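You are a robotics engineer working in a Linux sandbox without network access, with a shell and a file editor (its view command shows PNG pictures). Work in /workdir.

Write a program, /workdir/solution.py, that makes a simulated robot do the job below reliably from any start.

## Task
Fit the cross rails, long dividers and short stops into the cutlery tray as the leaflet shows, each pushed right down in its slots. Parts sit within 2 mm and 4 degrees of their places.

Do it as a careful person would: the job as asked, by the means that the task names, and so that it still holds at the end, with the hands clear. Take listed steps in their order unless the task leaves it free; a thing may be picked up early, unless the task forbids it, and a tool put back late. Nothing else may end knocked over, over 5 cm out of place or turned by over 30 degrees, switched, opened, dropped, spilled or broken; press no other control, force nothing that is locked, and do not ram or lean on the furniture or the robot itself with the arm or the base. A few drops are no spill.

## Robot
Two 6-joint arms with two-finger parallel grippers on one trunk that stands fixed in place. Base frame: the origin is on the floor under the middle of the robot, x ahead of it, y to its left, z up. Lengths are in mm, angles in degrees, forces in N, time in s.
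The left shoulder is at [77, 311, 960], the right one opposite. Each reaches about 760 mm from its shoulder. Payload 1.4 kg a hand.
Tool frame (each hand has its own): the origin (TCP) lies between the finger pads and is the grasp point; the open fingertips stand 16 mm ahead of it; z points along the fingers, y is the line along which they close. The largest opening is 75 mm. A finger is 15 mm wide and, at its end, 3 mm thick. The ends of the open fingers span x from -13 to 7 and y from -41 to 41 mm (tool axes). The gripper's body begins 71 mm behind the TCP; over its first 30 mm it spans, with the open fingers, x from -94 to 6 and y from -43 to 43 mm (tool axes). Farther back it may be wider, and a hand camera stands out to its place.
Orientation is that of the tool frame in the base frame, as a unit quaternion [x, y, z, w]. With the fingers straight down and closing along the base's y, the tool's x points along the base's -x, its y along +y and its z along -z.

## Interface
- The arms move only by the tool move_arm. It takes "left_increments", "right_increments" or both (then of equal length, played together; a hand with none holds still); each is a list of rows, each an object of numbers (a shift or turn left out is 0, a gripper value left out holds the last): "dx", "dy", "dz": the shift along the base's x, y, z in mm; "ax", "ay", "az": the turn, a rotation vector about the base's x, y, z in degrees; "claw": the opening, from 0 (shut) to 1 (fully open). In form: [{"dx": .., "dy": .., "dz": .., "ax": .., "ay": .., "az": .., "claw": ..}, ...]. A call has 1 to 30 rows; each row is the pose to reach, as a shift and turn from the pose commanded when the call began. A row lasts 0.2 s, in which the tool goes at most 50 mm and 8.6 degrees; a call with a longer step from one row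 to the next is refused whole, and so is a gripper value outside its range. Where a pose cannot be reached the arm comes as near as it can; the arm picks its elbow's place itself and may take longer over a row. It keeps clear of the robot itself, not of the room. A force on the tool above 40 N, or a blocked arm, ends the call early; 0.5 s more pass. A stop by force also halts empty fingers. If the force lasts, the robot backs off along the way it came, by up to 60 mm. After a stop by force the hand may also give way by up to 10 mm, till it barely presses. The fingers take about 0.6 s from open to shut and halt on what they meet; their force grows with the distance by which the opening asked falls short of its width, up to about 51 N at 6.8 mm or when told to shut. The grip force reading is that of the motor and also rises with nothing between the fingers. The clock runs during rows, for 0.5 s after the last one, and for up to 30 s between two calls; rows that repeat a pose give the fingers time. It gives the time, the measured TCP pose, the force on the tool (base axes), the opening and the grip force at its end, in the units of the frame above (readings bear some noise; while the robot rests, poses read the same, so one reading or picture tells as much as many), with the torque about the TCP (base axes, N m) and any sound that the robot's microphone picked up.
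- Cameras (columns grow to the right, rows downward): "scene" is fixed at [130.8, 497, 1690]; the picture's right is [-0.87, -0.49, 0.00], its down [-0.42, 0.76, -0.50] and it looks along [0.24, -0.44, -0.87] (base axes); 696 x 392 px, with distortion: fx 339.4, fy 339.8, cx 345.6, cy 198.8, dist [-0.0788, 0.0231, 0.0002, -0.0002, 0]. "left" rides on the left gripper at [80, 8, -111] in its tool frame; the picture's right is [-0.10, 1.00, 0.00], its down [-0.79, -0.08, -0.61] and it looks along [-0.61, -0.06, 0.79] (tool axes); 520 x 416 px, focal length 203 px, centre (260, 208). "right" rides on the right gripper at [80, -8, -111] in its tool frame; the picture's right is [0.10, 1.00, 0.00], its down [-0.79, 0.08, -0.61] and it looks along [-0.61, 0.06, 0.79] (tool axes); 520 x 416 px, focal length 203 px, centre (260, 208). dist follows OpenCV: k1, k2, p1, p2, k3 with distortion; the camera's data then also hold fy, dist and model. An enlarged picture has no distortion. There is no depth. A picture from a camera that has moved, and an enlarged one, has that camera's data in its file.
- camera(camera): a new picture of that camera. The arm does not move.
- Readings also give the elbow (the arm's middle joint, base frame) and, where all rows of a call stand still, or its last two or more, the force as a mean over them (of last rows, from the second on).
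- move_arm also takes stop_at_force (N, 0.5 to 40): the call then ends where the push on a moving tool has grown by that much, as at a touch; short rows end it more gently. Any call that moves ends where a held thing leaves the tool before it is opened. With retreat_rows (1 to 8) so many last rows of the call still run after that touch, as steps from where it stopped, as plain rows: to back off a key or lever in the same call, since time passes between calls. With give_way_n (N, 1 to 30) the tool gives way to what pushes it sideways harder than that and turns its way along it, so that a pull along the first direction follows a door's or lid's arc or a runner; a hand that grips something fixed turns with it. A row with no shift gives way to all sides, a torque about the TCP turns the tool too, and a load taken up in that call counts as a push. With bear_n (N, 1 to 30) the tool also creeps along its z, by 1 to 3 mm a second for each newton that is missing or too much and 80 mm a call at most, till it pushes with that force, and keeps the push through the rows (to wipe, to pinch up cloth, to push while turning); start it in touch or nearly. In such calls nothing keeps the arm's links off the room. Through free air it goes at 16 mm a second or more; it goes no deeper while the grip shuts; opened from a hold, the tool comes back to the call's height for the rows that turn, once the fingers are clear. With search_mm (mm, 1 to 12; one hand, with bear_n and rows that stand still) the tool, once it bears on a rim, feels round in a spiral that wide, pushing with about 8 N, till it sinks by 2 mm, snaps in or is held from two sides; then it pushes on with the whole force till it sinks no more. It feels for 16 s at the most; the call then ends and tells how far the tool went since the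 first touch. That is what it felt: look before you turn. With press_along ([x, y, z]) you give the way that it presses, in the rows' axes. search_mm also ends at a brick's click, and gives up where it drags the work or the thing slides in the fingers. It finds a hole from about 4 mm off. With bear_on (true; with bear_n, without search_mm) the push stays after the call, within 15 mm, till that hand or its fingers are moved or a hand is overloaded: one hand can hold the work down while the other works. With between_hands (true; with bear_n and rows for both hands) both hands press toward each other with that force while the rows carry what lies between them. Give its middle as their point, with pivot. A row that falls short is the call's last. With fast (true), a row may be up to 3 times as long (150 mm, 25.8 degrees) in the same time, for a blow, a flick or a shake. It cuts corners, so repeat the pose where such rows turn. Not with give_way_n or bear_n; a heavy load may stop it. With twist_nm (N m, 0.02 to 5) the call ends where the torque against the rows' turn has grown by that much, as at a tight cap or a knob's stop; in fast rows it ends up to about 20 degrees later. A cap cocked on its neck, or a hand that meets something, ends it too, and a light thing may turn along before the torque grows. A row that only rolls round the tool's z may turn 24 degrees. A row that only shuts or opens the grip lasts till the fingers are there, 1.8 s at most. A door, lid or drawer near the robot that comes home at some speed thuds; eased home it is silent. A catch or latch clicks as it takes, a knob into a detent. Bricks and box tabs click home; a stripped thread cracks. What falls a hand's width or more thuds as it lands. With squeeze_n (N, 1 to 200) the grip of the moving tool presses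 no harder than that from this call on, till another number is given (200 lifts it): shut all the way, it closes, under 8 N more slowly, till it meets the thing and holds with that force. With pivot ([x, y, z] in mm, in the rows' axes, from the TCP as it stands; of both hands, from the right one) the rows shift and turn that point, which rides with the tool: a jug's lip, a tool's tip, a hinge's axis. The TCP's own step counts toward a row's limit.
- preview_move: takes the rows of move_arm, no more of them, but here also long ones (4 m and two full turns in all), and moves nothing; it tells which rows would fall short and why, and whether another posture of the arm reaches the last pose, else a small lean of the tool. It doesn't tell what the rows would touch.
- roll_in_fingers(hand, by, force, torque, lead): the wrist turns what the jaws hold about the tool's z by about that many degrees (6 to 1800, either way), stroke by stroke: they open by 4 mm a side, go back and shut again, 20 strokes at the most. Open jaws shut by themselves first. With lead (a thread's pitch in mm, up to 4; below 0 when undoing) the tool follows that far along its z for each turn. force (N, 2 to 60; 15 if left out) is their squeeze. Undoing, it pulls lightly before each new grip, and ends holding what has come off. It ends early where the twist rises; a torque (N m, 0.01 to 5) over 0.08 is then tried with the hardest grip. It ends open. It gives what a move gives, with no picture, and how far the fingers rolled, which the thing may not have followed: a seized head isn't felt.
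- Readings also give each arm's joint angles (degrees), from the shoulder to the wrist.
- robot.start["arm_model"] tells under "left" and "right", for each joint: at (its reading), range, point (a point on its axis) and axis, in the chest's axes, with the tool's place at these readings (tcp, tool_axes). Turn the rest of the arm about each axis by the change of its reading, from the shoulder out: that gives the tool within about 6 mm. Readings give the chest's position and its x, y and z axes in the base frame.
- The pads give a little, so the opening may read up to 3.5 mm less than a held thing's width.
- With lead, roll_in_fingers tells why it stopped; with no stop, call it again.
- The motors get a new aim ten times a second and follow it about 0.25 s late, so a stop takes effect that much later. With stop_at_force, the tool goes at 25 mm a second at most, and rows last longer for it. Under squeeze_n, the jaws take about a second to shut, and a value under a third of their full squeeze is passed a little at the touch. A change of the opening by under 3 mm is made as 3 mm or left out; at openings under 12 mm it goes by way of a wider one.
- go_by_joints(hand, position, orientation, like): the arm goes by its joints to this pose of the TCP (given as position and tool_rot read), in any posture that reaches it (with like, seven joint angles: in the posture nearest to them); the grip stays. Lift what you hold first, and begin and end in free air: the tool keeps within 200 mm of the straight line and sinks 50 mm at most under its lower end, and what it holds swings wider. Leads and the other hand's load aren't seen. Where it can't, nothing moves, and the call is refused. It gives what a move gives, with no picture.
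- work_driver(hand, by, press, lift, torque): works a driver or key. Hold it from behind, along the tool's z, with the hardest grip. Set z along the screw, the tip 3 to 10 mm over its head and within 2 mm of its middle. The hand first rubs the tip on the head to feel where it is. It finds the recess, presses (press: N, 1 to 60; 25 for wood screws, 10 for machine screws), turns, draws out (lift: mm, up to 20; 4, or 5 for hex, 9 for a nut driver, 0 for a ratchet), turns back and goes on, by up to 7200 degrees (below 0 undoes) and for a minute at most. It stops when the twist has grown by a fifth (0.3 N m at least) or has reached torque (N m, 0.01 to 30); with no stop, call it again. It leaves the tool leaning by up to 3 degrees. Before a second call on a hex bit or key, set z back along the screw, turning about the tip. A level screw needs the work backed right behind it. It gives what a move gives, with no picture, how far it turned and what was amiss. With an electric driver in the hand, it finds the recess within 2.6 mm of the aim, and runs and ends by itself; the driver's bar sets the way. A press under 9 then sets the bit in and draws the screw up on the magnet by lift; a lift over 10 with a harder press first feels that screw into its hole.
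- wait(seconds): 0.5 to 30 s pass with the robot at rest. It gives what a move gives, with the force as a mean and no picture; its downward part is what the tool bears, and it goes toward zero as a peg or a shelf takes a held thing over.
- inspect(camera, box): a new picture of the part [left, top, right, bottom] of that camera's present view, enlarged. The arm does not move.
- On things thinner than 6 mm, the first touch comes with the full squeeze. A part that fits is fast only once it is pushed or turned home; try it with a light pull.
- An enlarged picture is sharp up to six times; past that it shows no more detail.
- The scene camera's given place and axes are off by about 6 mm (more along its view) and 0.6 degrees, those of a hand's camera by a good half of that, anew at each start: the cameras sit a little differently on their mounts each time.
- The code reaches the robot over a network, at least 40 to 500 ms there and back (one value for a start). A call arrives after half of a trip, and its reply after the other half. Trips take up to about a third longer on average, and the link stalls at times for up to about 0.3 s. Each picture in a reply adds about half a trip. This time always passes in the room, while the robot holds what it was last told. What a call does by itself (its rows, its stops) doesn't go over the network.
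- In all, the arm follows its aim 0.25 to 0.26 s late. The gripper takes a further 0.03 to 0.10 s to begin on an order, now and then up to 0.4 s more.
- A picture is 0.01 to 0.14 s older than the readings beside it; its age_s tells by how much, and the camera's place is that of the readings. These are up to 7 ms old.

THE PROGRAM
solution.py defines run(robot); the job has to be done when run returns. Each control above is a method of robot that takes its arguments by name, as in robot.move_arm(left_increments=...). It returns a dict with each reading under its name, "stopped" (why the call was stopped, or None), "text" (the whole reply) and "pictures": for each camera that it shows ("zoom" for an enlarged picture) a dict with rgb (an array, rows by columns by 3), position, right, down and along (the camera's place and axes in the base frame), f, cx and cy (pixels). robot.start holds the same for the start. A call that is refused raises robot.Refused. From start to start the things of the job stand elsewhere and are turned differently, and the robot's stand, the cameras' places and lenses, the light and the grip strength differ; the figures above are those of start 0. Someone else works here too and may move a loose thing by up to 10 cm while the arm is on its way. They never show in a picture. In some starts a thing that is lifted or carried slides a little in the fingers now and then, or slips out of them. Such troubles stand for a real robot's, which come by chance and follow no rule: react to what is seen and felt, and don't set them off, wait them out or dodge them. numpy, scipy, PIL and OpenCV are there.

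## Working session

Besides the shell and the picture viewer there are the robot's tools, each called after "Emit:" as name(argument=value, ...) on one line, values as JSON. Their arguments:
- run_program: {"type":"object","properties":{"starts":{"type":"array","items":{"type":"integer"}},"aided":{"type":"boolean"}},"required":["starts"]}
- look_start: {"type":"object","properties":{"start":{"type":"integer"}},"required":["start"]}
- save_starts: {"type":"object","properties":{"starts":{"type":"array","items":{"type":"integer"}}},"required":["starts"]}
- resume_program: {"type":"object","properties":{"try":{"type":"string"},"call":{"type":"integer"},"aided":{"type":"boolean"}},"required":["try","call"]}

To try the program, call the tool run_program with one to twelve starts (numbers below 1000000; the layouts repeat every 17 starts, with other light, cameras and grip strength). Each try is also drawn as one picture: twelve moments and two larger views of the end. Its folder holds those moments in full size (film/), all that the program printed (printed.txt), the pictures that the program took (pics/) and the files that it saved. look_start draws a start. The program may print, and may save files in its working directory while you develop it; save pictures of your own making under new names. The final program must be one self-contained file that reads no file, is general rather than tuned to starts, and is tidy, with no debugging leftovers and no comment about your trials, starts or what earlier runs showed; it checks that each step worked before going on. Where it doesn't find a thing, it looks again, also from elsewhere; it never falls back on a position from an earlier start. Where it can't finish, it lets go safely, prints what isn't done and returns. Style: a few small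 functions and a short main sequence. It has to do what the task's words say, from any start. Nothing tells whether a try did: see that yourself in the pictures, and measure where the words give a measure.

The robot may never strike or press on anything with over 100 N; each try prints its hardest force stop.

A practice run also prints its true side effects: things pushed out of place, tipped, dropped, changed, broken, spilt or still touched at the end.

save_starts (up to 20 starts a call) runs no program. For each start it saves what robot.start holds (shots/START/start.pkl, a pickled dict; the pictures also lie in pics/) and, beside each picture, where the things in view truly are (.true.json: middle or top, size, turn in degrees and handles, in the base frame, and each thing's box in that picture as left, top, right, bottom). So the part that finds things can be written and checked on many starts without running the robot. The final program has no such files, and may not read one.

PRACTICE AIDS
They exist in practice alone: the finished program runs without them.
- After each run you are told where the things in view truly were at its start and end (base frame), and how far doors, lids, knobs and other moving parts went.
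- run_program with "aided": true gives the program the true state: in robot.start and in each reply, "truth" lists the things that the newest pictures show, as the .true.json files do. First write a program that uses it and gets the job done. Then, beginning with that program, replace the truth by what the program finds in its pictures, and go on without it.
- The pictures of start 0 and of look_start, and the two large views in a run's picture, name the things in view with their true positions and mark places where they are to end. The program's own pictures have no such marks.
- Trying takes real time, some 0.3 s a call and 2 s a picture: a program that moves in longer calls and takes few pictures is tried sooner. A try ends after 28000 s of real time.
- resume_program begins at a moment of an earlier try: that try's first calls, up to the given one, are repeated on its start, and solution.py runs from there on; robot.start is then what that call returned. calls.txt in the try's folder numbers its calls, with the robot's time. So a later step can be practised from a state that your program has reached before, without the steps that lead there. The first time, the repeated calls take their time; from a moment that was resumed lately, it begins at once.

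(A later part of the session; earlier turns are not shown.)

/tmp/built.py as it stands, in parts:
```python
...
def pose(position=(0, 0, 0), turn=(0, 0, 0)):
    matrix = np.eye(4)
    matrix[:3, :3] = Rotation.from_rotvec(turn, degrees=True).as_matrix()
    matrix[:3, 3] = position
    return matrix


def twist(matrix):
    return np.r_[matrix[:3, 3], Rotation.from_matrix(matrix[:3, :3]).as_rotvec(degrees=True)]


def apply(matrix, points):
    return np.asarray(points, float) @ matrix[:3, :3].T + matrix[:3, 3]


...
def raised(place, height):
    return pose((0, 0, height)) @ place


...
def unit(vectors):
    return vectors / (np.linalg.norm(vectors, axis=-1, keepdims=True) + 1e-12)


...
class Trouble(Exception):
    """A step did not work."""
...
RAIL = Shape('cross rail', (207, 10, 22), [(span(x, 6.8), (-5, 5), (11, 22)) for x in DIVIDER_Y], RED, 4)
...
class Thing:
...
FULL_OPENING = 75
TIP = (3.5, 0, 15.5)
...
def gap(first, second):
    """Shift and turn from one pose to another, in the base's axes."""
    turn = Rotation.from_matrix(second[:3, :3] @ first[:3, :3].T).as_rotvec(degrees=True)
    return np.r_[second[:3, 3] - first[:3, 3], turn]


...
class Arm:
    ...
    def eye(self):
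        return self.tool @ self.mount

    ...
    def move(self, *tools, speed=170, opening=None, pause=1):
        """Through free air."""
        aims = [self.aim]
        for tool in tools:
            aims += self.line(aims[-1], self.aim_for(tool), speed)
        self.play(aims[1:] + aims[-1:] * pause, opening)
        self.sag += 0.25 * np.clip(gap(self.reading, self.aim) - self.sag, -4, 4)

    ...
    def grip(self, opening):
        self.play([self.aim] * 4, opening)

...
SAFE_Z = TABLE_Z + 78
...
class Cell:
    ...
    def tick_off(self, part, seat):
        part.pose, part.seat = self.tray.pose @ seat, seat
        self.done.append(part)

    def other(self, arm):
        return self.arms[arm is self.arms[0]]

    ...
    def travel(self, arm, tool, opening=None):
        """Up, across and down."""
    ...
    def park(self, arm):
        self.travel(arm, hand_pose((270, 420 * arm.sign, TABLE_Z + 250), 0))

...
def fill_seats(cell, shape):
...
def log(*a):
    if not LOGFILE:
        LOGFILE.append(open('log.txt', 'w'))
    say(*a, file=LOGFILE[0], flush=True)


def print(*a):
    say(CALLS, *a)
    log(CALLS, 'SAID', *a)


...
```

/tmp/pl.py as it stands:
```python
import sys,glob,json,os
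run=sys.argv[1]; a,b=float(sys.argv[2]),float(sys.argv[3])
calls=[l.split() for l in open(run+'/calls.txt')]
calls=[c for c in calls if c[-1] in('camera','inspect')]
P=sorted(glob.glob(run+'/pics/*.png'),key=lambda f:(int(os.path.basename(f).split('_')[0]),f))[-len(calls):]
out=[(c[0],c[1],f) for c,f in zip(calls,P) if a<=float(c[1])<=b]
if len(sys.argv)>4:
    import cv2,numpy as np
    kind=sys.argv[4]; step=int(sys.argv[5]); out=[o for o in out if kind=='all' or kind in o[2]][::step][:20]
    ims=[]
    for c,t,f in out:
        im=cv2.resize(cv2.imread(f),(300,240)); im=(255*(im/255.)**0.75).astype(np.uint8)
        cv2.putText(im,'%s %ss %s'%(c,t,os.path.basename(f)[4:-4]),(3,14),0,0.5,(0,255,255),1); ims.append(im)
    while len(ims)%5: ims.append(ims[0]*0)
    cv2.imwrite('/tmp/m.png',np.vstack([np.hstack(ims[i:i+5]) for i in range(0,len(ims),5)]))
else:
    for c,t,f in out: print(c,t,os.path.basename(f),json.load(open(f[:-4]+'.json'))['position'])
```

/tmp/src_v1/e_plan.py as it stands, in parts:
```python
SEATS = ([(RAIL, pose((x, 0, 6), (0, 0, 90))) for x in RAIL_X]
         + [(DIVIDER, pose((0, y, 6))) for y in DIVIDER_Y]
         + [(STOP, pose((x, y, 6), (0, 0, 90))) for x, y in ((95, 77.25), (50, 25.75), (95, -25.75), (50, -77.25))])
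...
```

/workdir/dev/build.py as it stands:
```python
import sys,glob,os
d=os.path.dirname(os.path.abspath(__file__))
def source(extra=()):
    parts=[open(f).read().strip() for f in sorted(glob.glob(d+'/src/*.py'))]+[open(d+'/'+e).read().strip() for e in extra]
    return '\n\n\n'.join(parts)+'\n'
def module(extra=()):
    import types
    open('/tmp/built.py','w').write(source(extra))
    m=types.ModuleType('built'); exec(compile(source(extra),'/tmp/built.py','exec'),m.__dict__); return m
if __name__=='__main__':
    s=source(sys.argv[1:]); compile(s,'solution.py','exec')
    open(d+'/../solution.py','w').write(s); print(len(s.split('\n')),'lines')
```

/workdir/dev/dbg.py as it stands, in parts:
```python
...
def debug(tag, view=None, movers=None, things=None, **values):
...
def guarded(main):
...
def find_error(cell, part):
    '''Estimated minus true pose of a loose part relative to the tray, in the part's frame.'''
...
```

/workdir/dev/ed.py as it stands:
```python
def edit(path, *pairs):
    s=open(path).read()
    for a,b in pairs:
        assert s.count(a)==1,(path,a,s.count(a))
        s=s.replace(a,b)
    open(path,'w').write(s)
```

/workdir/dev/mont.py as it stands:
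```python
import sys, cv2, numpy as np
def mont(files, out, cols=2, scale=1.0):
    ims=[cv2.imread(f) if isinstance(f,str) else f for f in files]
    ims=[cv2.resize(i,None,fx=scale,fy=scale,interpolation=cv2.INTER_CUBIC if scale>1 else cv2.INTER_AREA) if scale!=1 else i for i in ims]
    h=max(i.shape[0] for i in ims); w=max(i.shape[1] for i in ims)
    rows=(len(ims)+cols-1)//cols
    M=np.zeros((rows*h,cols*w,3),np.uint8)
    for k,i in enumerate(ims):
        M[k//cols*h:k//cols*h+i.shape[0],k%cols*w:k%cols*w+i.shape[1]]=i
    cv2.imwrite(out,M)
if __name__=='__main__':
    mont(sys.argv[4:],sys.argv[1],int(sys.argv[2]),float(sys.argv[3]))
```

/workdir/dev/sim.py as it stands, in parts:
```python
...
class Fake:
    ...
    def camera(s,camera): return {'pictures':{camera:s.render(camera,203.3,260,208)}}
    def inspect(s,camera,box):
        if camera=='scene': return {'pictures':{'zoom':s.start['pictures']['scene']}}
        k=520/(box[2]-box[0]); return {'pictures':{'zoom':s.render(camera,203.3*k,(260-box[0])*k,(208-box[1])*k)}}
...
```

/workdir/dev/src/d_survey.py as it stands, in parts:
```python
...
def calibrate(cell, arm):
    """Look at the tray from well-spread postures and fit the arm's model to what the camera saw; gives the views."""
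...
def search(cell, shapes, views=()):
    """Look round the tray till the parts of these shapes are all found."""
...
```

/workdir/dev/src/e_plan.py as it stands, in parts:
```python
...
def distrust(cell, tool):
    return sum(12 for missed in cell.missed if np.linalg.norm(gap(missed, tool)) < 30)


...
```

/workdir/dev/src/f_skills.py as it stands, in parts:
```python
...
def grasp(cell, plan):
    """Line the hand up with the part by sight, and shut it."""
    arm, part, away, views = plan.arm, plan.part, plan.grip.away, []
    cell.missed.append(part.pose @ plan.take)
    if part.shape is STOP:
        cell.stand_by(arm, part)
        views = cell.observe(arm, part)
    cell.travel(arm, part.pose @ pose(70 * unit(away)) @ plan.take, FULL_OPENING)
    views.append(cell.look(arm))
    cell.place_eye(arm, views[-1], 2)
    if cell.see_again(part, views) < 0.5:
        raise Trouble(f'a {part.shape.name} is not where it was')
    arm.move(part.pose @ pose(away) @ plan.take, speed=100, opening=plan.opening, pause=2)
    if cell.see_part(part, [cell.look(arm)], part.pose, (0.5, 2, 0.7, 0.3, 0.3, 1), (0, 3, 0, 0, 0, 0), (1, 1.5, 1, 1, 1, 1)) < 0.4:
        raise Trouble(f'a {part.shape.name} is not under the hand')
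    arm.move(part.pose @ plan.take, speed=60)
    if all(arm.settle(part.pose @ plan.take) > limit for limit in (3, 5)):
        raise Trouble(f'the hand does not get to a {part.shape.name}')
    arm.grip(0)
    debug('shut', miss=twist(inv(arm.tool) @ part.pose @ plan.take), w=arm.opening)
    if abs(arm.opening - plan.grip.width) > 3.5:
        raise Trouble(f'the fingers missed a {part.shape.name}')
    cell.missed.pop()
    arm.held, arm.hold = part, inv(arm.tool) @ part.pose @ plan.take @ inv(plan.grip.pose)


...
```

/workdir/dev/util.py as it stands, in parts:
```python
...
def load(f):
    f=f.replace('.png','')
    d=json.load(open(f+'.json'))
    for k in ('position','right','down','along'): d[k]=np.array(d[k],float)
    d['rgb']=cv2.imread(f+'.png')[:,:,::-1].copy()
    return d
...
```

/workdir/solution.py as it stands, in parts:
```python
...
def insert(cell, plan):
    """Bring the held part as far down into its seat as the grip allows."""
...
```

View /tmp/m.png

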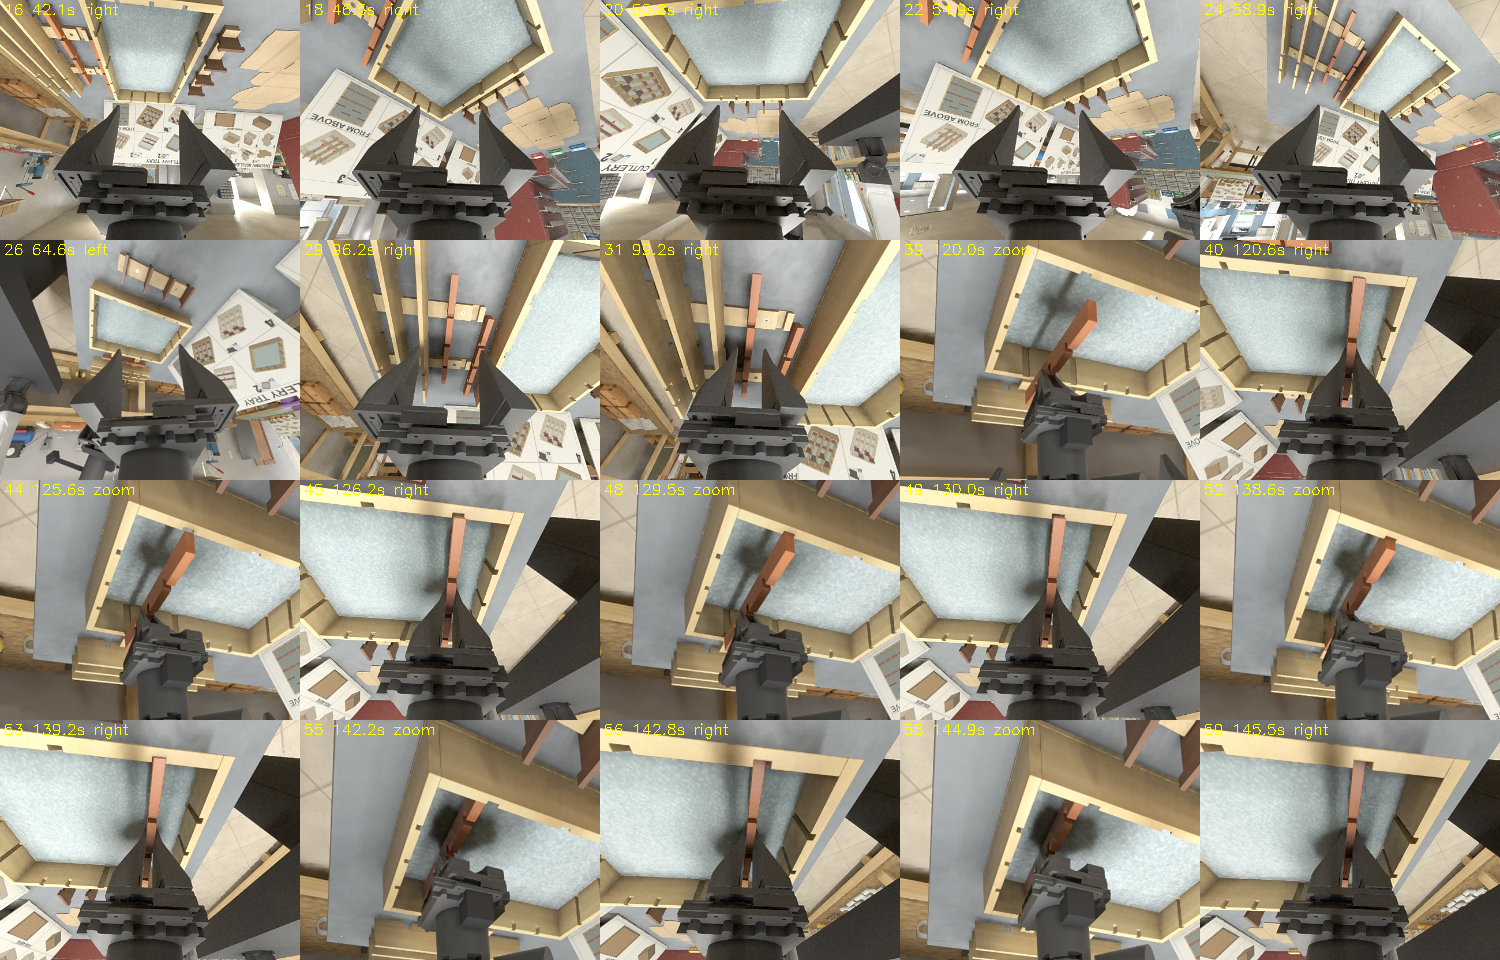

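```bash
cd /workdir; grep -h "===== name=cross\|shut \|SAID" runs/026_start203/log.txt runs/023_start101/log.txt | grep -A1 "cross" | cut -c1-150; cd dev; grep -n "def grasp" -A28 src/f_skills.py | grep -n "debug"; python3 - <<'EOF'
from ed import edit
edit('src/f_skills.py',
("""        raise Trouble(f'the hand does not get to a {part.shape.name}')
""","""        debug('blocked', miss=gap(arm.tool, part.pose @ plan.take), F=arm.force, opening=plan.opening, take=twist(plan.take), tip=apply(plan.take, TIP), err=find_error(cell, part))
        raise Trouble(f'the hand does not get to a {part.shape.name}')
"""))
EOF
python3 build.py dbg.py full.py
```

```text
[26] ===== name=cross rail arm=right cost=0.0 seat=[-90.   0.] width=10.0 lean=0.0 giver=0
[37] shut miss=[-0.1 -0.5 -1.8  0.4 -0.1 -0.1] w=9.1
[75] ===== name=cross rail arm=right cost=48.18 seat=[-10.   0.] width=10.0 lean=15.0 giver=0
[85] shut miss=[ 0.9 -0.1  1.8  0.3 -0.2 -0.1] w=9.0
--
[26] ===== name=cross rail arm=right cost=0.01 seat=[-90.   0.] width=10.0 lean=0.0 giver=0
[34] shut miss=[-0.4 -0.  -0.7 -0.1 -0.2  0. ] w=9.1
[64] ===== name=cross rail arm=right cost=53.99 seat=[-10.   0.] width=10.0 lean=15.0 giver=0
[74] shut miss=[ 0.9 -0.2  1.3  0.2  0.2 -0. ] w=8.8
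20:24-    debug('shut', miss=twist(inv(arm.tool) @ part.pose @ plan.take), w=arm.opening)
1811 lines
```

Emit:
run_program(starts=[254], aided=true)

```text
start 254: the program ran to its end; ended at 803 s after 448 calls; force stops 0; side effects: none; picture: runs/032_start254/film.png
truly, at the start (base frame, mm): cutlery tray middle [445.0, 35.0, 768.0], turned -90.0 degrees; cross rail middle [496.0, -96.0, 751.0], turned -1.0 degrees; cross rail middle [445.0, -160.0, 756.0], turned 0.0 degrees; long divider middle [445.0, -200.0, 770.0], turned -90.0 degrees; long divider middle [445.0, -240.0, 770.0], turned -90.0 degrees; long divider middle [445.0, -280.0, 770.0], turned -90.0 degrees; short stop middle [363.0, 207.0, 770.0], turned -90.0 degrees; short stop middle [418.0, 207.0, 770.0], turned -90.0 degrees; short stop middle [473.0, 207.0, 770.0], turned -90.0 degrees; short stop middle [528.0, 207.0, 770.0], turned -90.0 degrees; brown mailer right front ear middle [309.0, 410.0, 741.0], turned to -0.0 degrees (shut 90.0, open 0.0); brown mailer front wall middle [308.0, 520.0, 741.0], turned to 0.0 degrees (shut 90.0, open 0.0); brown mailer middle [395.0, 520.0, 741.0], turned -90.0 degrees; brown mailer right outer wall middle [395.0, 401.0, 741.0], turned to -0.0 degrees (shut 90.0, open 0.0); brown mailer right wall top middle [395.0, 367.0, 741.0], turned to 0.0 degrees (shut 90.0, open 0.0); brown mailer left front ear middle [309.0, 630.0, 741.0], turned to -0.0 degrees (shut 90.0, open 0.0)
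truly, at the end (base frame, mm): cutlery tray middle [445.0, 35.0, 768.0], turned -90.0 degrees; cross rail middle [435.0, 35.0, 757.0], turned 90.0 degrees; cross rail middle [355.0, 35.0, 757.0], turned 90.0 degrees; long divider middle [445.0, 87.0, 771.0], turned -90.0 degrees; long divider middle [444.0, 35.0, 771.0], turned -90.0 degrees; long divider middle [445.0, -17.0, 771.0], turned -90.0 degrees; short stop middle [495.0, -43.0, 772.0], turned -90.0 degrees; short stop middle [539.0, 10.0, 771.0], turned -90.0 degrees; short stop middle [494.0, 61.0, 771.0], turned -90.0 degrees; short stop middle [540.0, 112.0, 771.0], turned -90.0 degrees; brown mailer right front ear middle [309.0, 410.0, 741.0], turned to -0.0 degrees (shut 90.0, open 0.0); brown mailer front wall middle [308.0, 520.0, 741.0], turned to 0.0 degrees (shut 90.0, open 0.0); brown mailer right outer wall middle [395.0, 401.0, 741.0], turned to -0.0 degrees (shut 90.0, open 0.0); brown mailer right wall top middle [395.0, 367.0, 741.0], turned to 0.0 degrees (shut 90.0, open 0.0); brown mailer right inner wall middle [395.0, 334.0, 741.0], turned to 0.0 degrees (shut 90.0, open 0.0); brown mailer middle [395.0, 520.0, 741.0], turned -90.0 degrees
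truly, parts that move: brown mailer right front ear turns from 90 (shut) to 0 (open) degrees: -0 at the start, -0 to -0 on the way, -0 at the end; brown mailer front wall turns from 90 (shut) to 0 (open) degrees: 0 at the start, 0 to 0 on the way, 0 at the end; brown mailer right outer wall turns from 90 (shut) to 0 (open) degrees: -0 at the start, -0 to -0 on the way, -0 at the end; brown mailer right wall top turns from 90 (shut) to 0 (open) degrees: 0 at the start, 0 to 0 on the way, 0 at the end; brown mailer left front ear turns from 90 (shut) to 0 (open) degrees: -0 at the start, -0 to -0 on the way, -0 at the end; brown mailer right inner wall turns from 90 (shut) to 0 (open) degrees: 0 at the start, 0 to 0 on the way, 0 at the end; brown mailer right back ear turns from 90 (shut) to 0 (open) degrees: 0 at the start, 0 to 0 on the way, 0 at the end; brown mailer right lid wing turns from 90 (shut) to 0 (open) degrees: 0 at the start, 0 to 0 on the way, 0 at the end
[77] Trying again: the hand does not get to a cross rail.
[448] All nine parts are seated.
```

```bash
cd /workdir; grep "===== name=cross\|shut \|SAID\|blocked\|stayed\|found name=cross" runs/032_start254/log.txt | head -12 | cut -c1-250; python3 - <<'EOF'
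import pickle,numpy as np,sys
sys.path.insert(0,'.')
import solution as S
np.set_printoptions(precision=1,suppress=True,linewidth=200)
L=pickle.load(open('runs/032_start254/log.pkl','rb'))
for c,side,before,aims,reading,joints,force,op in L:
    if 68<=c<=78 or 92<=c<=104:
        print(c,side,reading[:3,3],'aim-read',S.gap(reading,aims[-1]),'F',force,'op',op)
EOF
python3 /tmp/pl.py runs/031_start254 160 620 | awk '{print $1,$2,$3}' | tr '\n' ';'
```

```text
[26] found name=cross rail share=0.9 views=2 at=[ 459.3 -170.8  743.8   -0.3    0.     0.1] err=[ 0.6 -0.6 -1.2 -0.3  0.  -0. ]
[26] found name=cross rail share=0.93 views=2 at=[ 508.  -106.   741.4   -0.2    0.2   -0.6] err=[-1.5  0.1  1.4 -0.2  0.2  0.3]
[26] ===== name=cross rail arm=right cost=0.0 seat=[-90.   0.] width=10.0 lean=0.0 giver=0
[34] shut miss=[-0.4 -0.2 -1.4 -0.1 -0.1 -0.2] w=9.0
[67] ===== name=cross rail arm=right cost=29.52 seat=[-10.   0.] width=10.0 lean=5.0 giver=0
[77] blocked miss=[ -1.5  -8.9 -47.3  -0.8   0.5  -0.1] F=[-2.2  1.  21.6] opening=18.0 take=[-28.4   0.   22.9   0.  175.    0. ] tip=[-30.5   0.    7.2] err=[ 0.6  0.1 -0.9 -0.2  0.1  0.9]
[77] SAID Trying again: the hand does not get to a cross rail.
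[91] stayed share=0.82 best=0.82
[91] ===== name=cross rail arm=right cost=48.87 seat=[-10.   0.] width=10.0 lean=5.0 giver=0
[101] shut miss=[ 0.2 -1.  -0.3  0.5 -0.  -0.1] w=9.0
[138] shut miss=[ 0.8  0.1  0.1 -0.1  0.1 -0.1] w=5.2
[184] shut miss=[-0.6  0.4 -1.4  0.  -0.2 -0.1] w=5.2
68 right [354.5   1.5 832.5] aim-read [ 0.8  1.6  4.7  0.6 -0.4  0.1] F [-0.3  0.2  0.1] op 26.0
69 right [467.7 -93.2 839.5] aim-read [ 1.4 -1.9 -2.5 -0.1 -0.2 -0.3] F [-0.9 -0.6 -0.2] op 75.0
71 right [471.7 -89.6 812.4] aim-read [ -1.3  -9.1 -19.2  -2.1   0.5  -0.1] F [0.3 1.  6.1] op 18.4
73 right [471.8 -89.  810.9] aim-read [ -1.8 -10.3 -47.8  -2.9   0.9  -0.1] F [-1.1 -1.  17. ] op 18.2
74 right [471.9 -89.2 810.7] aim-read [ -3.4 -14.9 -52.4  -4.7   1.   -0.1] F [-4.6 -1.5 17.7] op 18.4
75 right [471.7 -89.  810.8] aim-read [ -4.7 -18.3 -55.7  -5.8   1.1  -0.1] F [-2.4 -1.2 18.2] op 18.4
76 right [471.9 -89.5 810.6] aim-read [ -6.2 -22.6 -60.3  -6.6   1.5  -0.3] F [-1.4  1.2 20.7] op 18.4
77 right [471.6 -89.8 810.9] aim-read [ -7.5 -25.5 -63.8  -7.2   1.9  -0.3] F [-2.2  1.  21.6] op 18.4
78 right [472.3 -89.6 814.9] aim-read [-1.2 -2.1 -5.6 -0.8  0.4 -0. ] F [0.5 0.5 0.6] op 18.4
92 right [468.3 -94.4 838.4] aim-read [ 0.2 -1.7 -3.7  0.   0.6 -0.1] F [ 0.5 -0.3  0.4] op 75.0
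94 right [470.2 -98.2 794.2] aim-read [-0.4 -1.6 -3.3  0.   0.4  0.1] F [-0.4 -0.3 -0.2] op 17.6
96 right [471.3 -99.8 769.1] aim-read [-1.8  0.3 -7.7  0.4  0.4 -0.3] F [ 0.  -0.1  1.7] op 17.6
97 right [470.5 -99.3 766. ] aim-read [-2.2  0.7 -9.4  0.7  0.5 -0.4] F [ 0.5 -0.8  3.2] op 17.6
98 right [470.4 -99.7 763.5] aim-read [-2.6  1.7 -9.3  0.6  0.6 -0.2] F [ 0.8 -0.5  3. ] op 17.6
99 right [470.4 -99.8 763.4] aim-read [-3.1  2.7 -9.5  0.5  0.6 -0.2] F [ 0.  -0.8  1.4] op 17.6
100 right [470.3 -99.8 762.8] aim-read [-3.4  3.6 -9.2  0.5  0.7  0. ] F [ 0.2 -1.5  1.8] op 17.6
101 right [470.1 -97.6 762.8] aim-read [-3.2  1.4 -9.2  0.   0.6 -0.1] F [ 0.1 -0.2  2. ] op 9.0
102 right [468.9 -99.9 777.4] aim-read [ 0.5  1.5  2.7  0.3 -0.4  0.1] F [ 3.9  1.7 -1.1] op 9.0
103 right [ 465.8 -101.5  835.1] aim-read [ 2.7  1.1  6.4  0.5 -0.8 -0.1] F [-0.5 -0.9  0.1] op 9.0
104 right [440.1   7.8 843.9] aim-read [-1.4  0.6 -2.  -0.   0.2  0.5] F [0.  0.2 0.1] op 9.0
68 162.8 087_right.png;70 165.7 089_right.png;80 185.2 101_right.png;81 185.8 102_zoom.png;84 196.1 106_left.png;85 196.8 107_zoom.png;88 207.8 111_right.png;89 208.3 112_zoom.png;91 235.0 115_right.png;101 253.9 126_right.png;102 254.5 127_zoom.png;104 261.3 130_right.png;105 261.9 131_zoom.png;108 273.1 134_left.png;109 273.7 135_zoom.png;112 295.7 139_right.png;114 298.8 141_right.png;125 315.9 153_right.png;126 316.4 154_zoom.png;129 327.2 158_left.png;130 327.8 159_zoom.png;133 338.8 162_right.png;134 339.3 163_zoom.png;136 363.4 166_right.png;138 366.4 168_right.png;149 383.8 180_right.png;150 384.5 181_zoom.png;153 395.2 184_left.png;154 395.7 185_zoom.png;157 406.9 189_right.png;158 407.4 190_zoom.png;160 433.2 193_right.png;162 436.2 195_right.png;173 453.2 206_right.png;174 453.9 207_zoom.png;177 464.6 211_left.png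;178 465.2 212_zoom.png;181 476.3 215_right.png;182 476.8 216_zoom.png;184 502.4 219_right.png;186 505.3 221_right.png;197 522.3 232_right.png;198 522.9 233_zoom.png;201 533.7 237_left.png;202 534.3 238_zoom.png;205 545.2 241_right.png;206 545.8 242_zoom.png;208 569.8 245_right.png;210 572.9 247_right.png;221 591.5 258_right.png;222 592.1 259_zoom.png;225 602.9 263_left.png;226 603.5 264_zoom.png;229 614.5 267_right.png;230 615.2 268_zoom.png;
```

```bash
cd /workdir; P=runs/031_start254/pics; python3 dev/mont.py /tmp/m.png 4 0.75 $P/087_right.png $P/089_right.png $P/141_right.png $P/168_right.png; for n in 087 089 141 168 195 221 247; do python3 -c "
import json,numpy as np; j=json.load(open('$P/${n}_right.json')); print('$n',np.round(j['position']))"; done; P=runs/032_start254; python3 /tmp/pl.py $P 100 260 | awk '$1==72||$1==95' | cut -c1-100
```

```text
087 [ 358. -105.  911.]
089 [ 362. -102.  888.]
141 [ 409. -105.  892.]
168 [ 401. -106.  880.]
195 [ 401. -105.  882.]
221 [ 402. -106.  881.]
247 [ 377. -102.  810.]
72 165.8 091_right.png [383.7, -103.3, 917.0]
95 226.5 119_right.png [382.3, -109.0, 899.5]
```

View /tmp/m.png

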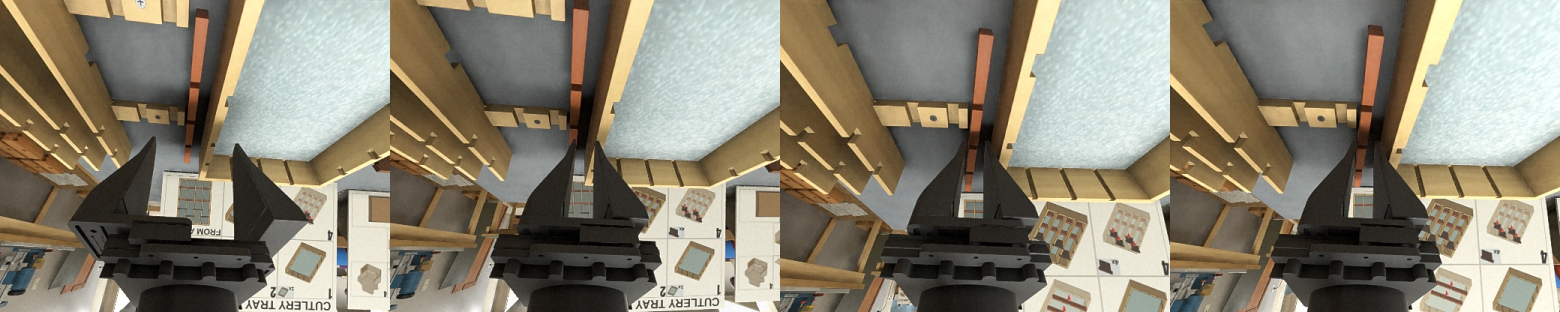

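```bash
cd /workdir; sed -n '110,150p' runs/031_start254/calls.txt | awk '{printf "%s:%s:%s ", $1,$2,substr($4,1,3)}'; cat > solution.py <<'EOF'
import cv2, numpy as np
def run(robot):
    s = robot.start
    print({k: s[k] for k in s if k.startswith('right_')})
    p = robot.inspect(camera='right', box=[160, 110, 360, 270])['pictures']['zoom']
    cv2.imwrite('a.png', p['rgb'][:, :, ::-1])
    p = robot.camera(camera='right')['pictures']['right']
    cv2.imwrite('b.png', p['rgb'][:, :, ::-1])
    print(np.round(p['position']))
EOF
```

```text
110:290.3:mov 111:295.3:mov 112:295.7:cam 113:298.5:mov 114:298.8:cam 115:300.8:mov 116:302.0:mov 117:303.3:mov 118:304.5:mov 119:305.8:mov 120:307.2:mov 121:308.9:mov 122:311.1:mov 123:312.9:mov 124:315.6:mov 125:315.9:cam 126:316.4:ins 127:321.6:mov 128:326.9:mov 129:327.2:cam 130:327.8:ins 131:333.6:mov 132:338.4:mov 133:338.8:cam 134:339.3:ins 135:363.1:mov 136:363.4:cam 137:366.1:mov 138:366.4:cam 139:368.5:mov 140:369.8:mov 141:371.0:mov 142:372.3:mov 143:373.5:mov 144:375.2:mov 145:376.9:mov 146:379.1:mov 147:380.8:mov 148:383.5:mov 149:383.8:cam 150:384.5:ins 
```

Emit:
resume_program(try="031_start254", call=120, aided=true)

```text
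start 254: the program ran to its end; ended at 308 s after 2 calls; force stops 0; side effects: none; picture: runs/033_start254/film.png
truly, at the start (base frame, mm): cutlery tray middle [445.0, 35.0, 768.0], turned -90.0 degrees; cross rail middle [496.0, -96.0, 751.0], turned -1.0 degrees; cross rail middle [445.0, -160.0, 756.0], turned 0.0 degrees; long divider middle [445.0, -200.0, 770.0], turned -90.0 degrees; long divider middle [445.0, -240.0, 770.0], turned -90.0 degrees; long divider middle [445.0, -280.0, 770.0], turned -90.0 degrees; short stop middle [363.0, 207.0, 770.0], turned -90.0 degrees; short stop middle [418.0, 207.0, 770.0], turned -90.0 degrees; short stop middle [473.0, 207.0, 770.0], turned -90.0 degrees; short stop middle [528.0, 207.0, 770.0], turned -90.0 degrees; brown mailer right front ear middle [309.0, 410.0, 741.0], turned to -0.0 degrees (shut 90.0, open 0.0); brown mailer front wall middle [308.0, 520.0, 741.0], turned to 0.0 degrees (shut 90.0, open 0.0); brown mailer middle [395.0, 520.0, 741.0], turned -90.0 degrees; brown mailer right outer wall middle [395.0, 401.0, 741.0], turned to -0.0 degrees (shut 90.0, open 0.0); brown mailer right wall top middle [395.0, 367.0, 741.0], turned to 0.0 degrees (shut 90.0, open 0.0); brown mailer left front ear middle [309.0, 630.0, 741.0], turned to -0.0 degrees (shut 90.0, open 0.0)
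truly, at the end (base frame, mm): cutlery tray middle [445.0, 35.0, 768.0], turned -90.0 degrees; cross rail middle [532.0, -98.0, 751.0], turned -3.0 degrees; cross rail middle [355.0, 35.0, 757.0], turned 90.0 degrees; long divider middle [445.0, -200.0, 770.0], turned -90.0 degrees; long divider middle [445.0, -240.0, 770.0], turned -90.0 degrees; long divider middle [445.0, -280.0, 770.0], turned -90.0 degrees; short stop middle [363.0, 207.0, 770.0], turned -90.0 degrees; short stop middle [418.0, 207.0, 770.0], turned -90.0 degrees; short stop middle [473.0, 207.0, 770.0], turned -90.0 degrees; short stop middle [528.0, 207.0, 770.0], turned -90.0 degrees; brown mailer right front ear middle [309.0, 410.0, 741.0], turned to -0.0 degrees (shut 90.0, open 0.0); brown mailer front wall middle [308.0, 520.0, 741.0], turned to 0.0 degrees (shut 90.0, open 0.0); brown mailer right outer wall middle [395.0, 401.0, 741.0], turned to -0.0 degrees (shut 90.0, open 0.0); brown mailer right wall top middle [395.0, 367.0, 741.0], turned to 0.0 degrees (shut 90.0, open 0.0); brown mailer middle [395.0, 520.0, 741.0], turned -90.0 degrees; brown mailer right inner wall middle [395.0, 334.0, 741.0], turned to 0.0 degrees (shut 90.0, open 0.0)
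truly, parts that move: brown mailer right front ear turns from 90 (shut) to 0 (open) degrees: -0 at the start, -0 to -0 on the way, -0 at the end; brown mailer front wall turns from 90 (shut) to 0 (open) degrees: 0 at the start, 0 to 0 on the way, 0 at the end; brown mailer right outer wall turns from 90 (shut) to 0 (open) degrees: -0 at the start, -0 to -0 on the way, -0 at the end; brown mailer right wall top turns from 90 (shut) to 0 (open) degrees: 0 at the start, 0 to 0 on the way, 0 at the end; brown mailer left front ear turns from 90 (shut) to 0 (open) degrees: -0 at the start, -0 to -0 on the way, -0 at the end; brown mailer right inner wall turns from 90 (shut) to 0 (open) degrees: 0 at the start, 0 to 0 on the way, 0 at the end; brown mailer right back ear turns from 90 (shut) to 0 (open) degrees: 0 at the start, 0 to 0 on the way, 0 at the end; brown mailer right lid wing turns from 90 (shut) to 0 (open) degrees: 0 at the start, 0 to 0 on the way, 0 at the end
{'right_position': [507.4, -99.4, 770.4], 'right_tool_rot': [0.003, 0.997, 0.007, 0.083], 'right_wrist_force': [-0.5, 0.1, 1.4], 'right_moment': [-0.06, -0.01, -0.04], 'right_gripper_width': 18.4, 'right_grasp_force': 0.0, 'right_joint angles': [23.1, 60.9, 0.0, 59.8, 50.2, 93.0, 23.3], 'right_elbow': [291.1, -200.8, 1088.0]}
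[ 410. -108.  867.]
```

```bash
cd /workdir; P=runs/033_start254; python3 dev/mont.py /tmp/m.png 2 1.0 $P/a.png $P/b.png; ls $P
```

```text
a.png
b.png
calls.txt
film
film.png
pics
printed.txt
solution.py
```

View /tmp/m.png

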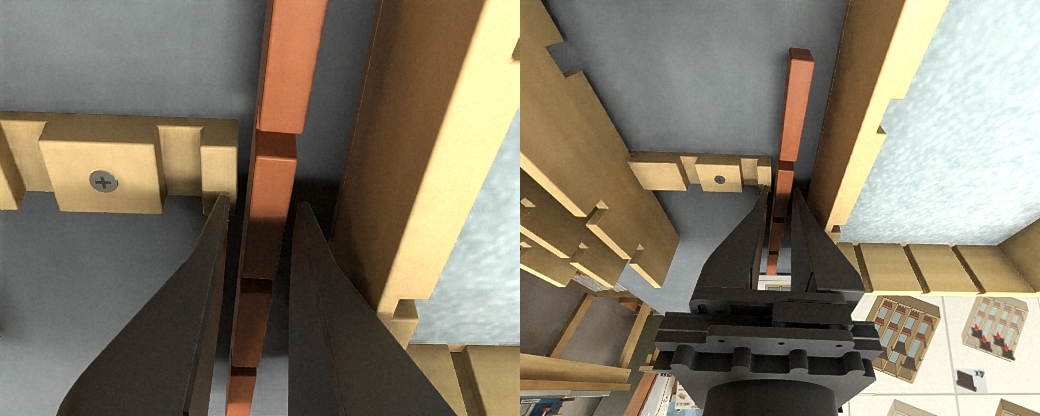

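```bash
cd /workdir/dev; python3 - <<'EOF'
from ed import edit
edit('src/f_skills.py',
("""    cell.travel(arm, part.pose @ pose(70 * unit(away)) @ plan.take, FULL_OPENING)
""","""    over = part.pose @ pose(70 * unit(away)) @ plan.take
    cell.travel(arm, raised(over, max(0, SAFE_Z - 12 - apply(over, TIP)[2])), FULL_OPENING)
"""),
("""    arm.move(part.pose @ pose(away) @ plan.take, speed=100, opening=plan.opening, pause=2)
""","""    arm.grip(plan.opening)
    arm.move(part.pose @ pose(away) @ plan.take, speed=100, pause=2)
"""))
edit('src/e_plan.py',
("""    return sum(12 for missed in cell.missed if np.linalg.norm(gap(missed, tool)) < 30)
""","""    \"\"\"The cost of bringing the fingertips back to where they failed, which is more in the same attitude.\"\"\"
    near = [missed for missed in cell.missed if np.linalg.norm(apply(missed, TIP) - apply(tool, TIP)) < 22]
    return sum(10 + 6 * (np.linalg.norm(gap(missed, tool)[3:]) < 20) for missed in near)
"""))
EOF
cat > exp10.py <<'EOF'
def survey(cell):
    views = []
    for arm in cell.arms:
        cell.park(cell.other(arm))
        views += calibrate(cell, arm)
    cell.tick_off(Thing(RAIL, np.eye(4)), SEATS[RAIL][0])
    search(cell, SEATS, views)


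def fill_tray(cell):
    survey(cell)
    fill_seats(cell, RAIL)


run = guarded(run)
EOF
python3 build.py dbg.py exp10.py
```

```text
1829 lines
```

Emit:
resume_program(try="031_start254", call=134, aided=true)

```text
start 254: the program crashed; ended at 340 s after 0 calls; force stops 0; side effects: none; picture: runs/034_start254/film.png
truly, at the start (base frame, mm): cutlery tray middle [445.0, 35.0, 768.0], turned -90.0 degrees; cross rail middle [496.0, -96.0, 751.0], turned -1.0 degrees; cross rail middle [445.0, -160.0, 756.0], turned 0.0 degrees; long divider middle [445.0, -200.0, 770.0], turned -90.0 degrees; long divider middle [445.0, -240.0, 770.0], turned -90.0 degrees; long divider middle [445.0, -280.0, 770.0], turned -90.0 degrees; short stop middle [363.0, 207.0, 770.0], turned -90.0 degrees; short stop middle [418.0, 207.0, 770.0], turned -90.0 degrees; short stop middle [473.0, 207.0, 770.0], turned -90.0 degrees; short stop middle [528.0, 207.0, 770.0], turned -90.0 degrees; brown mailer right front ear middle [309.0, 410.0, 741.0], turned to -0.0 degrees (shut 90.0, open 0.0); brown mailer front wall middle [308.0, 520.0, 741.0], turned to 0.0 degrees (shut 90.0, open 0.0); brown mailer middle [395.0, 520.0, 741.0], turned -90.0 degrees; brown mailer right outer wall middle [395.0, 401.0, 741.0], turned to -0.0 degrees (shut 90.0, open 0.0); brown mailer right wall top middle [395.0, 367.0, 741.0], turned to 0.0 degrees (shut 90.0, open 0.0); brown mailer left front ear middle [309.0, 630.0, 741.0], turned to -0.0 degrees (shut 90.0, open 0.0)
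truly, at the end (base frame, mm): cutlery tray middle [445.0, 35.0, 768.0], turned -90.0 degrees; cross rail middle [532.0, -98.0, 751.0], turned -3.0 degrees; cross rail middle [355.0, 35.0, 757.0], turned 90.0 degrees; long divider middle [445.0, -200.0, 770.0], turned -90.0 degrees; long divider middle [445.0, -240.0, 770.0], turned -90.0 degrees; long divider middle [445.0, -280.0, 770.0], turned -90.0 degrees; short stop middle [363.0, 207.0, 770.0], turned -90.0 degrees; short stop middle [418.0, 207.0, 770.0], turned -90.0 degrees; short stop middle [473.0, 207.0, 770.0], turned -90.0 degrees; short stop middle [528.0, 207.0, 770.0], turned -90.0 degrees; brown mailer right front ear middle [309.0, 410.0, 741.0], turned to -0.0 degrees (shut 90.0, open 0.0); brown mailer front wall middle [308.0, 520.0, 741.0], turned to 0.0 degrees (shut 90.0, open 0.0); brown mailer right outer wall middle [395.0, 401.0, 741.0], turned to -0.0 degrees (shut 90.0, open 0.0); brown mailer right wall top middle [395.0, 367.0, 741.0], turned to 0.0 degrees (shut 90.0, open 0.0); brown mailer right inner wall middle [395.0, 334.0, 741.0], turned to 0.0 degrees (shut 90.0, open 0.0); brown mailer middle [395.0, 520.0, 741.0], turned -90.0 degrees
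truly, parts that move: brown mailer right front ear turns from 90 (shut) to 0 (open) degrees: -0 at the start, -0 to -0 on the way, -0 at the end; brown mailer front wall turns from 90 (shut) to 0 (open) degrees: 0 at the start, 0 to 0 on the way, 0 at the end; brown mailer right outer wall turns from 90 (shut) to 0 (open) degrees: -0 at the start, -0 to -0 on the way, -0 at the end; brown mailer right wall top turns from 90 (shut) to 0 (open) degrees: 0 at the start, 0 to 0 on the way, 0 at the end; brown mailer left front ear turns from 90 (shut) to 0 (open) degrees: -0 at the start, -0 to -0 on the way, -0 at the end; brown mailer right inner wall turns from 90 (shut) to 0 (open) degrees: 0 at the start, 0 to 0 on the way, 0 at the end; brown mailer right back ear turns from 90 (shut) to 0 (open) degrees: 0 at the start, 0 to 0 on the way, 0 at the end
Traceback (most recent call last):
  File "solution.py", line 1757, in run
    main(robot)
    ~~~~^^^^^^^
  File "solution.py", line 1617, in run
    cell = Cell(robot)
  File "solution.py", line 746, in __init__
    self.arms = [Arm(robot, side) for side in ('left', 'right')]
                 ~~~^^^^^^^^^^^^^
  File "solution.py", line 542, in __init__
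    self.lens = robot.start['pictures'][side]
                ~~~~~~~~~~~~~~~~~~~~~~~^^^^^^
KeyError: 'left'
```

```bash
cd /workdir/dev && ls -la . src && cat exp10.py && cat full.py && ls /workdir | head -50
```

```text
.:
total 292
drwxr-xr-x 4 agent agent  4096 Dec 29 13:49 .
drwxr-xr-x 7 agent agent  4096 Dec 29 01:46 ..
-rw-r--r-- 1 agent agent  2076 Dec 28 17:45 base.py
-rw-r--r-- 1 agent agent   605 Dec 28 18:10 build.py
-rw-r--r-- 1 agent agent   850 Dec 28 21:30 data.py
-rw-r--r-- 1 agent agent  6034 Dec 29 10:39 dbg.py
-rw-r--r-- 1 agent agent  1125 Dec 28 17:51 draw.py
-rw-r--r-- 1 agent agent   172 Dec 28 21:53 ed.py
-rw-r--r-- 1 agent agent  3386 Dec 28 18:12 exp1.py
-rw-r--r-- 1 agent agent   309 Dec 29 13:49 exp10.py
-rw-r--r-- 1 agent agent  1403 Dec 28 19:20 exp2.py
-rw-r--r-- 1 agent agent  2841 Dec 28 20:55 exp3.py
-rw-r--r-- 1 agent agent  1230 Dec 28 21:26 exp5.py
-rw-r--r-- 1 agent agent   186 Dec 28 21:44 exp6.py
-rw-r--r-- 1 agent agent  1542 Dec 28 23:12 exp7.py
-rw-r--r-- 1 agent agent   372 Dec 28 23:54 exp8.py
-rw-r--r-- 1 agent agent   923 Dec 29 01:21 exp9.py
-rw-r--r-- 1 agent agent   654 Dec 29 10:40 final.py
-rw-r--r-- 1 agent agent 77370 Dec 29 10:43 final_v1.txt
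-rw-r--r-- 1 agent agent 78084 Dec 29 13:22 final_v2.txt
-rw-r--r-- 1 agent agent    19 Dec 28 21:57 full.py
-rw-r--r-- 1 agent agent  1215 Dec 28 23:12 inject.py
-rw-r--r-- 1 agent agent  2897 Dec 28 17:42 kin.py
-rw-r--r-- 1 agent agent   643 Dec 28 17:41 mont.py
-rw-r--r-- 1 agent agent  1055 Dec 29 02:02 plans.py
-rw-r--r-- 1 agent agent   564 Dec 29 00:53 rec.py
-rw-r--r-- 1 agent agent  2349 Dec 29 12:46 replay.py
-rw-r--r-- 1 agent agent  3910 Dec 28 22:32 sim.py
drwxr-xr-x 2 agent agent  4096 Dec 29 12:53 src
drwxr-xr-x 2 agent agent  4096 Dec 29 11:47 src_v1
-rw-r--r-- 1 agent agent   862 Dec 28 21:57 st.py
-rw-r--r-- 1 agent agent  1183 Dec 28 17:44 util.py
-rw-r--r-- 1 agent agent 11996 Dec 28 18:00 vis.py

src:
total 104
drwxr-xr-x 2 agent agent  4096 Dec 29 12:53 .
drwxr-xr-x 4 agent agent  4096 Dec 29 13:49 ..
-rw-r--r-- 1 agent agent  5806 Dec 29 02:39 a_geometry.py
-rw-r--r-- 1 agent agent  9708 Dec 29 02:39 b_vision.py
-rw-r--r-- 1 agent agent  5036 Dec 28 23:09 b_wsearch.py
-rw-r--r-- 1 agent agent  3602 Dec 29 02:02 b_xstray.py
-rw-r--r-- 1 agent agent 12049 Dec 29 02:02 c_arm.py
-rw-r--r-- 1 agent agent  9188 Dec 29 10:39 d_cell.py
-rw-r--r-- 1 agent agent  7834 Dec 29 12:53 d_survey.py
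-rw-r--r-- 1 agent agent 10851 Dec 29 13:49 e_plan.py
-rw-r--r-- 1 agent agent 14353 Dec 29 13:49 f_skills.py
-rw-r--r-- 1 agent agent  2570 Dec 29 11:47 g_main.py
def survey(cell):
    views = []
    for arm in cell.arms:
        cell.park(cell.other(arm))
        views += calibrate(cell, arm)
    cell.tick_off(Thing(RAIL, np.eye(4)), SEATS[RAIL][0])
    search(cell, SEATS, views)


def fill_tray(cell):
    survey(cell)
    fill_seats(cell, RAIL)


run = guarded(run)
run = guarded(run)
dev
pics
runs
shots
solution.py
start0
```

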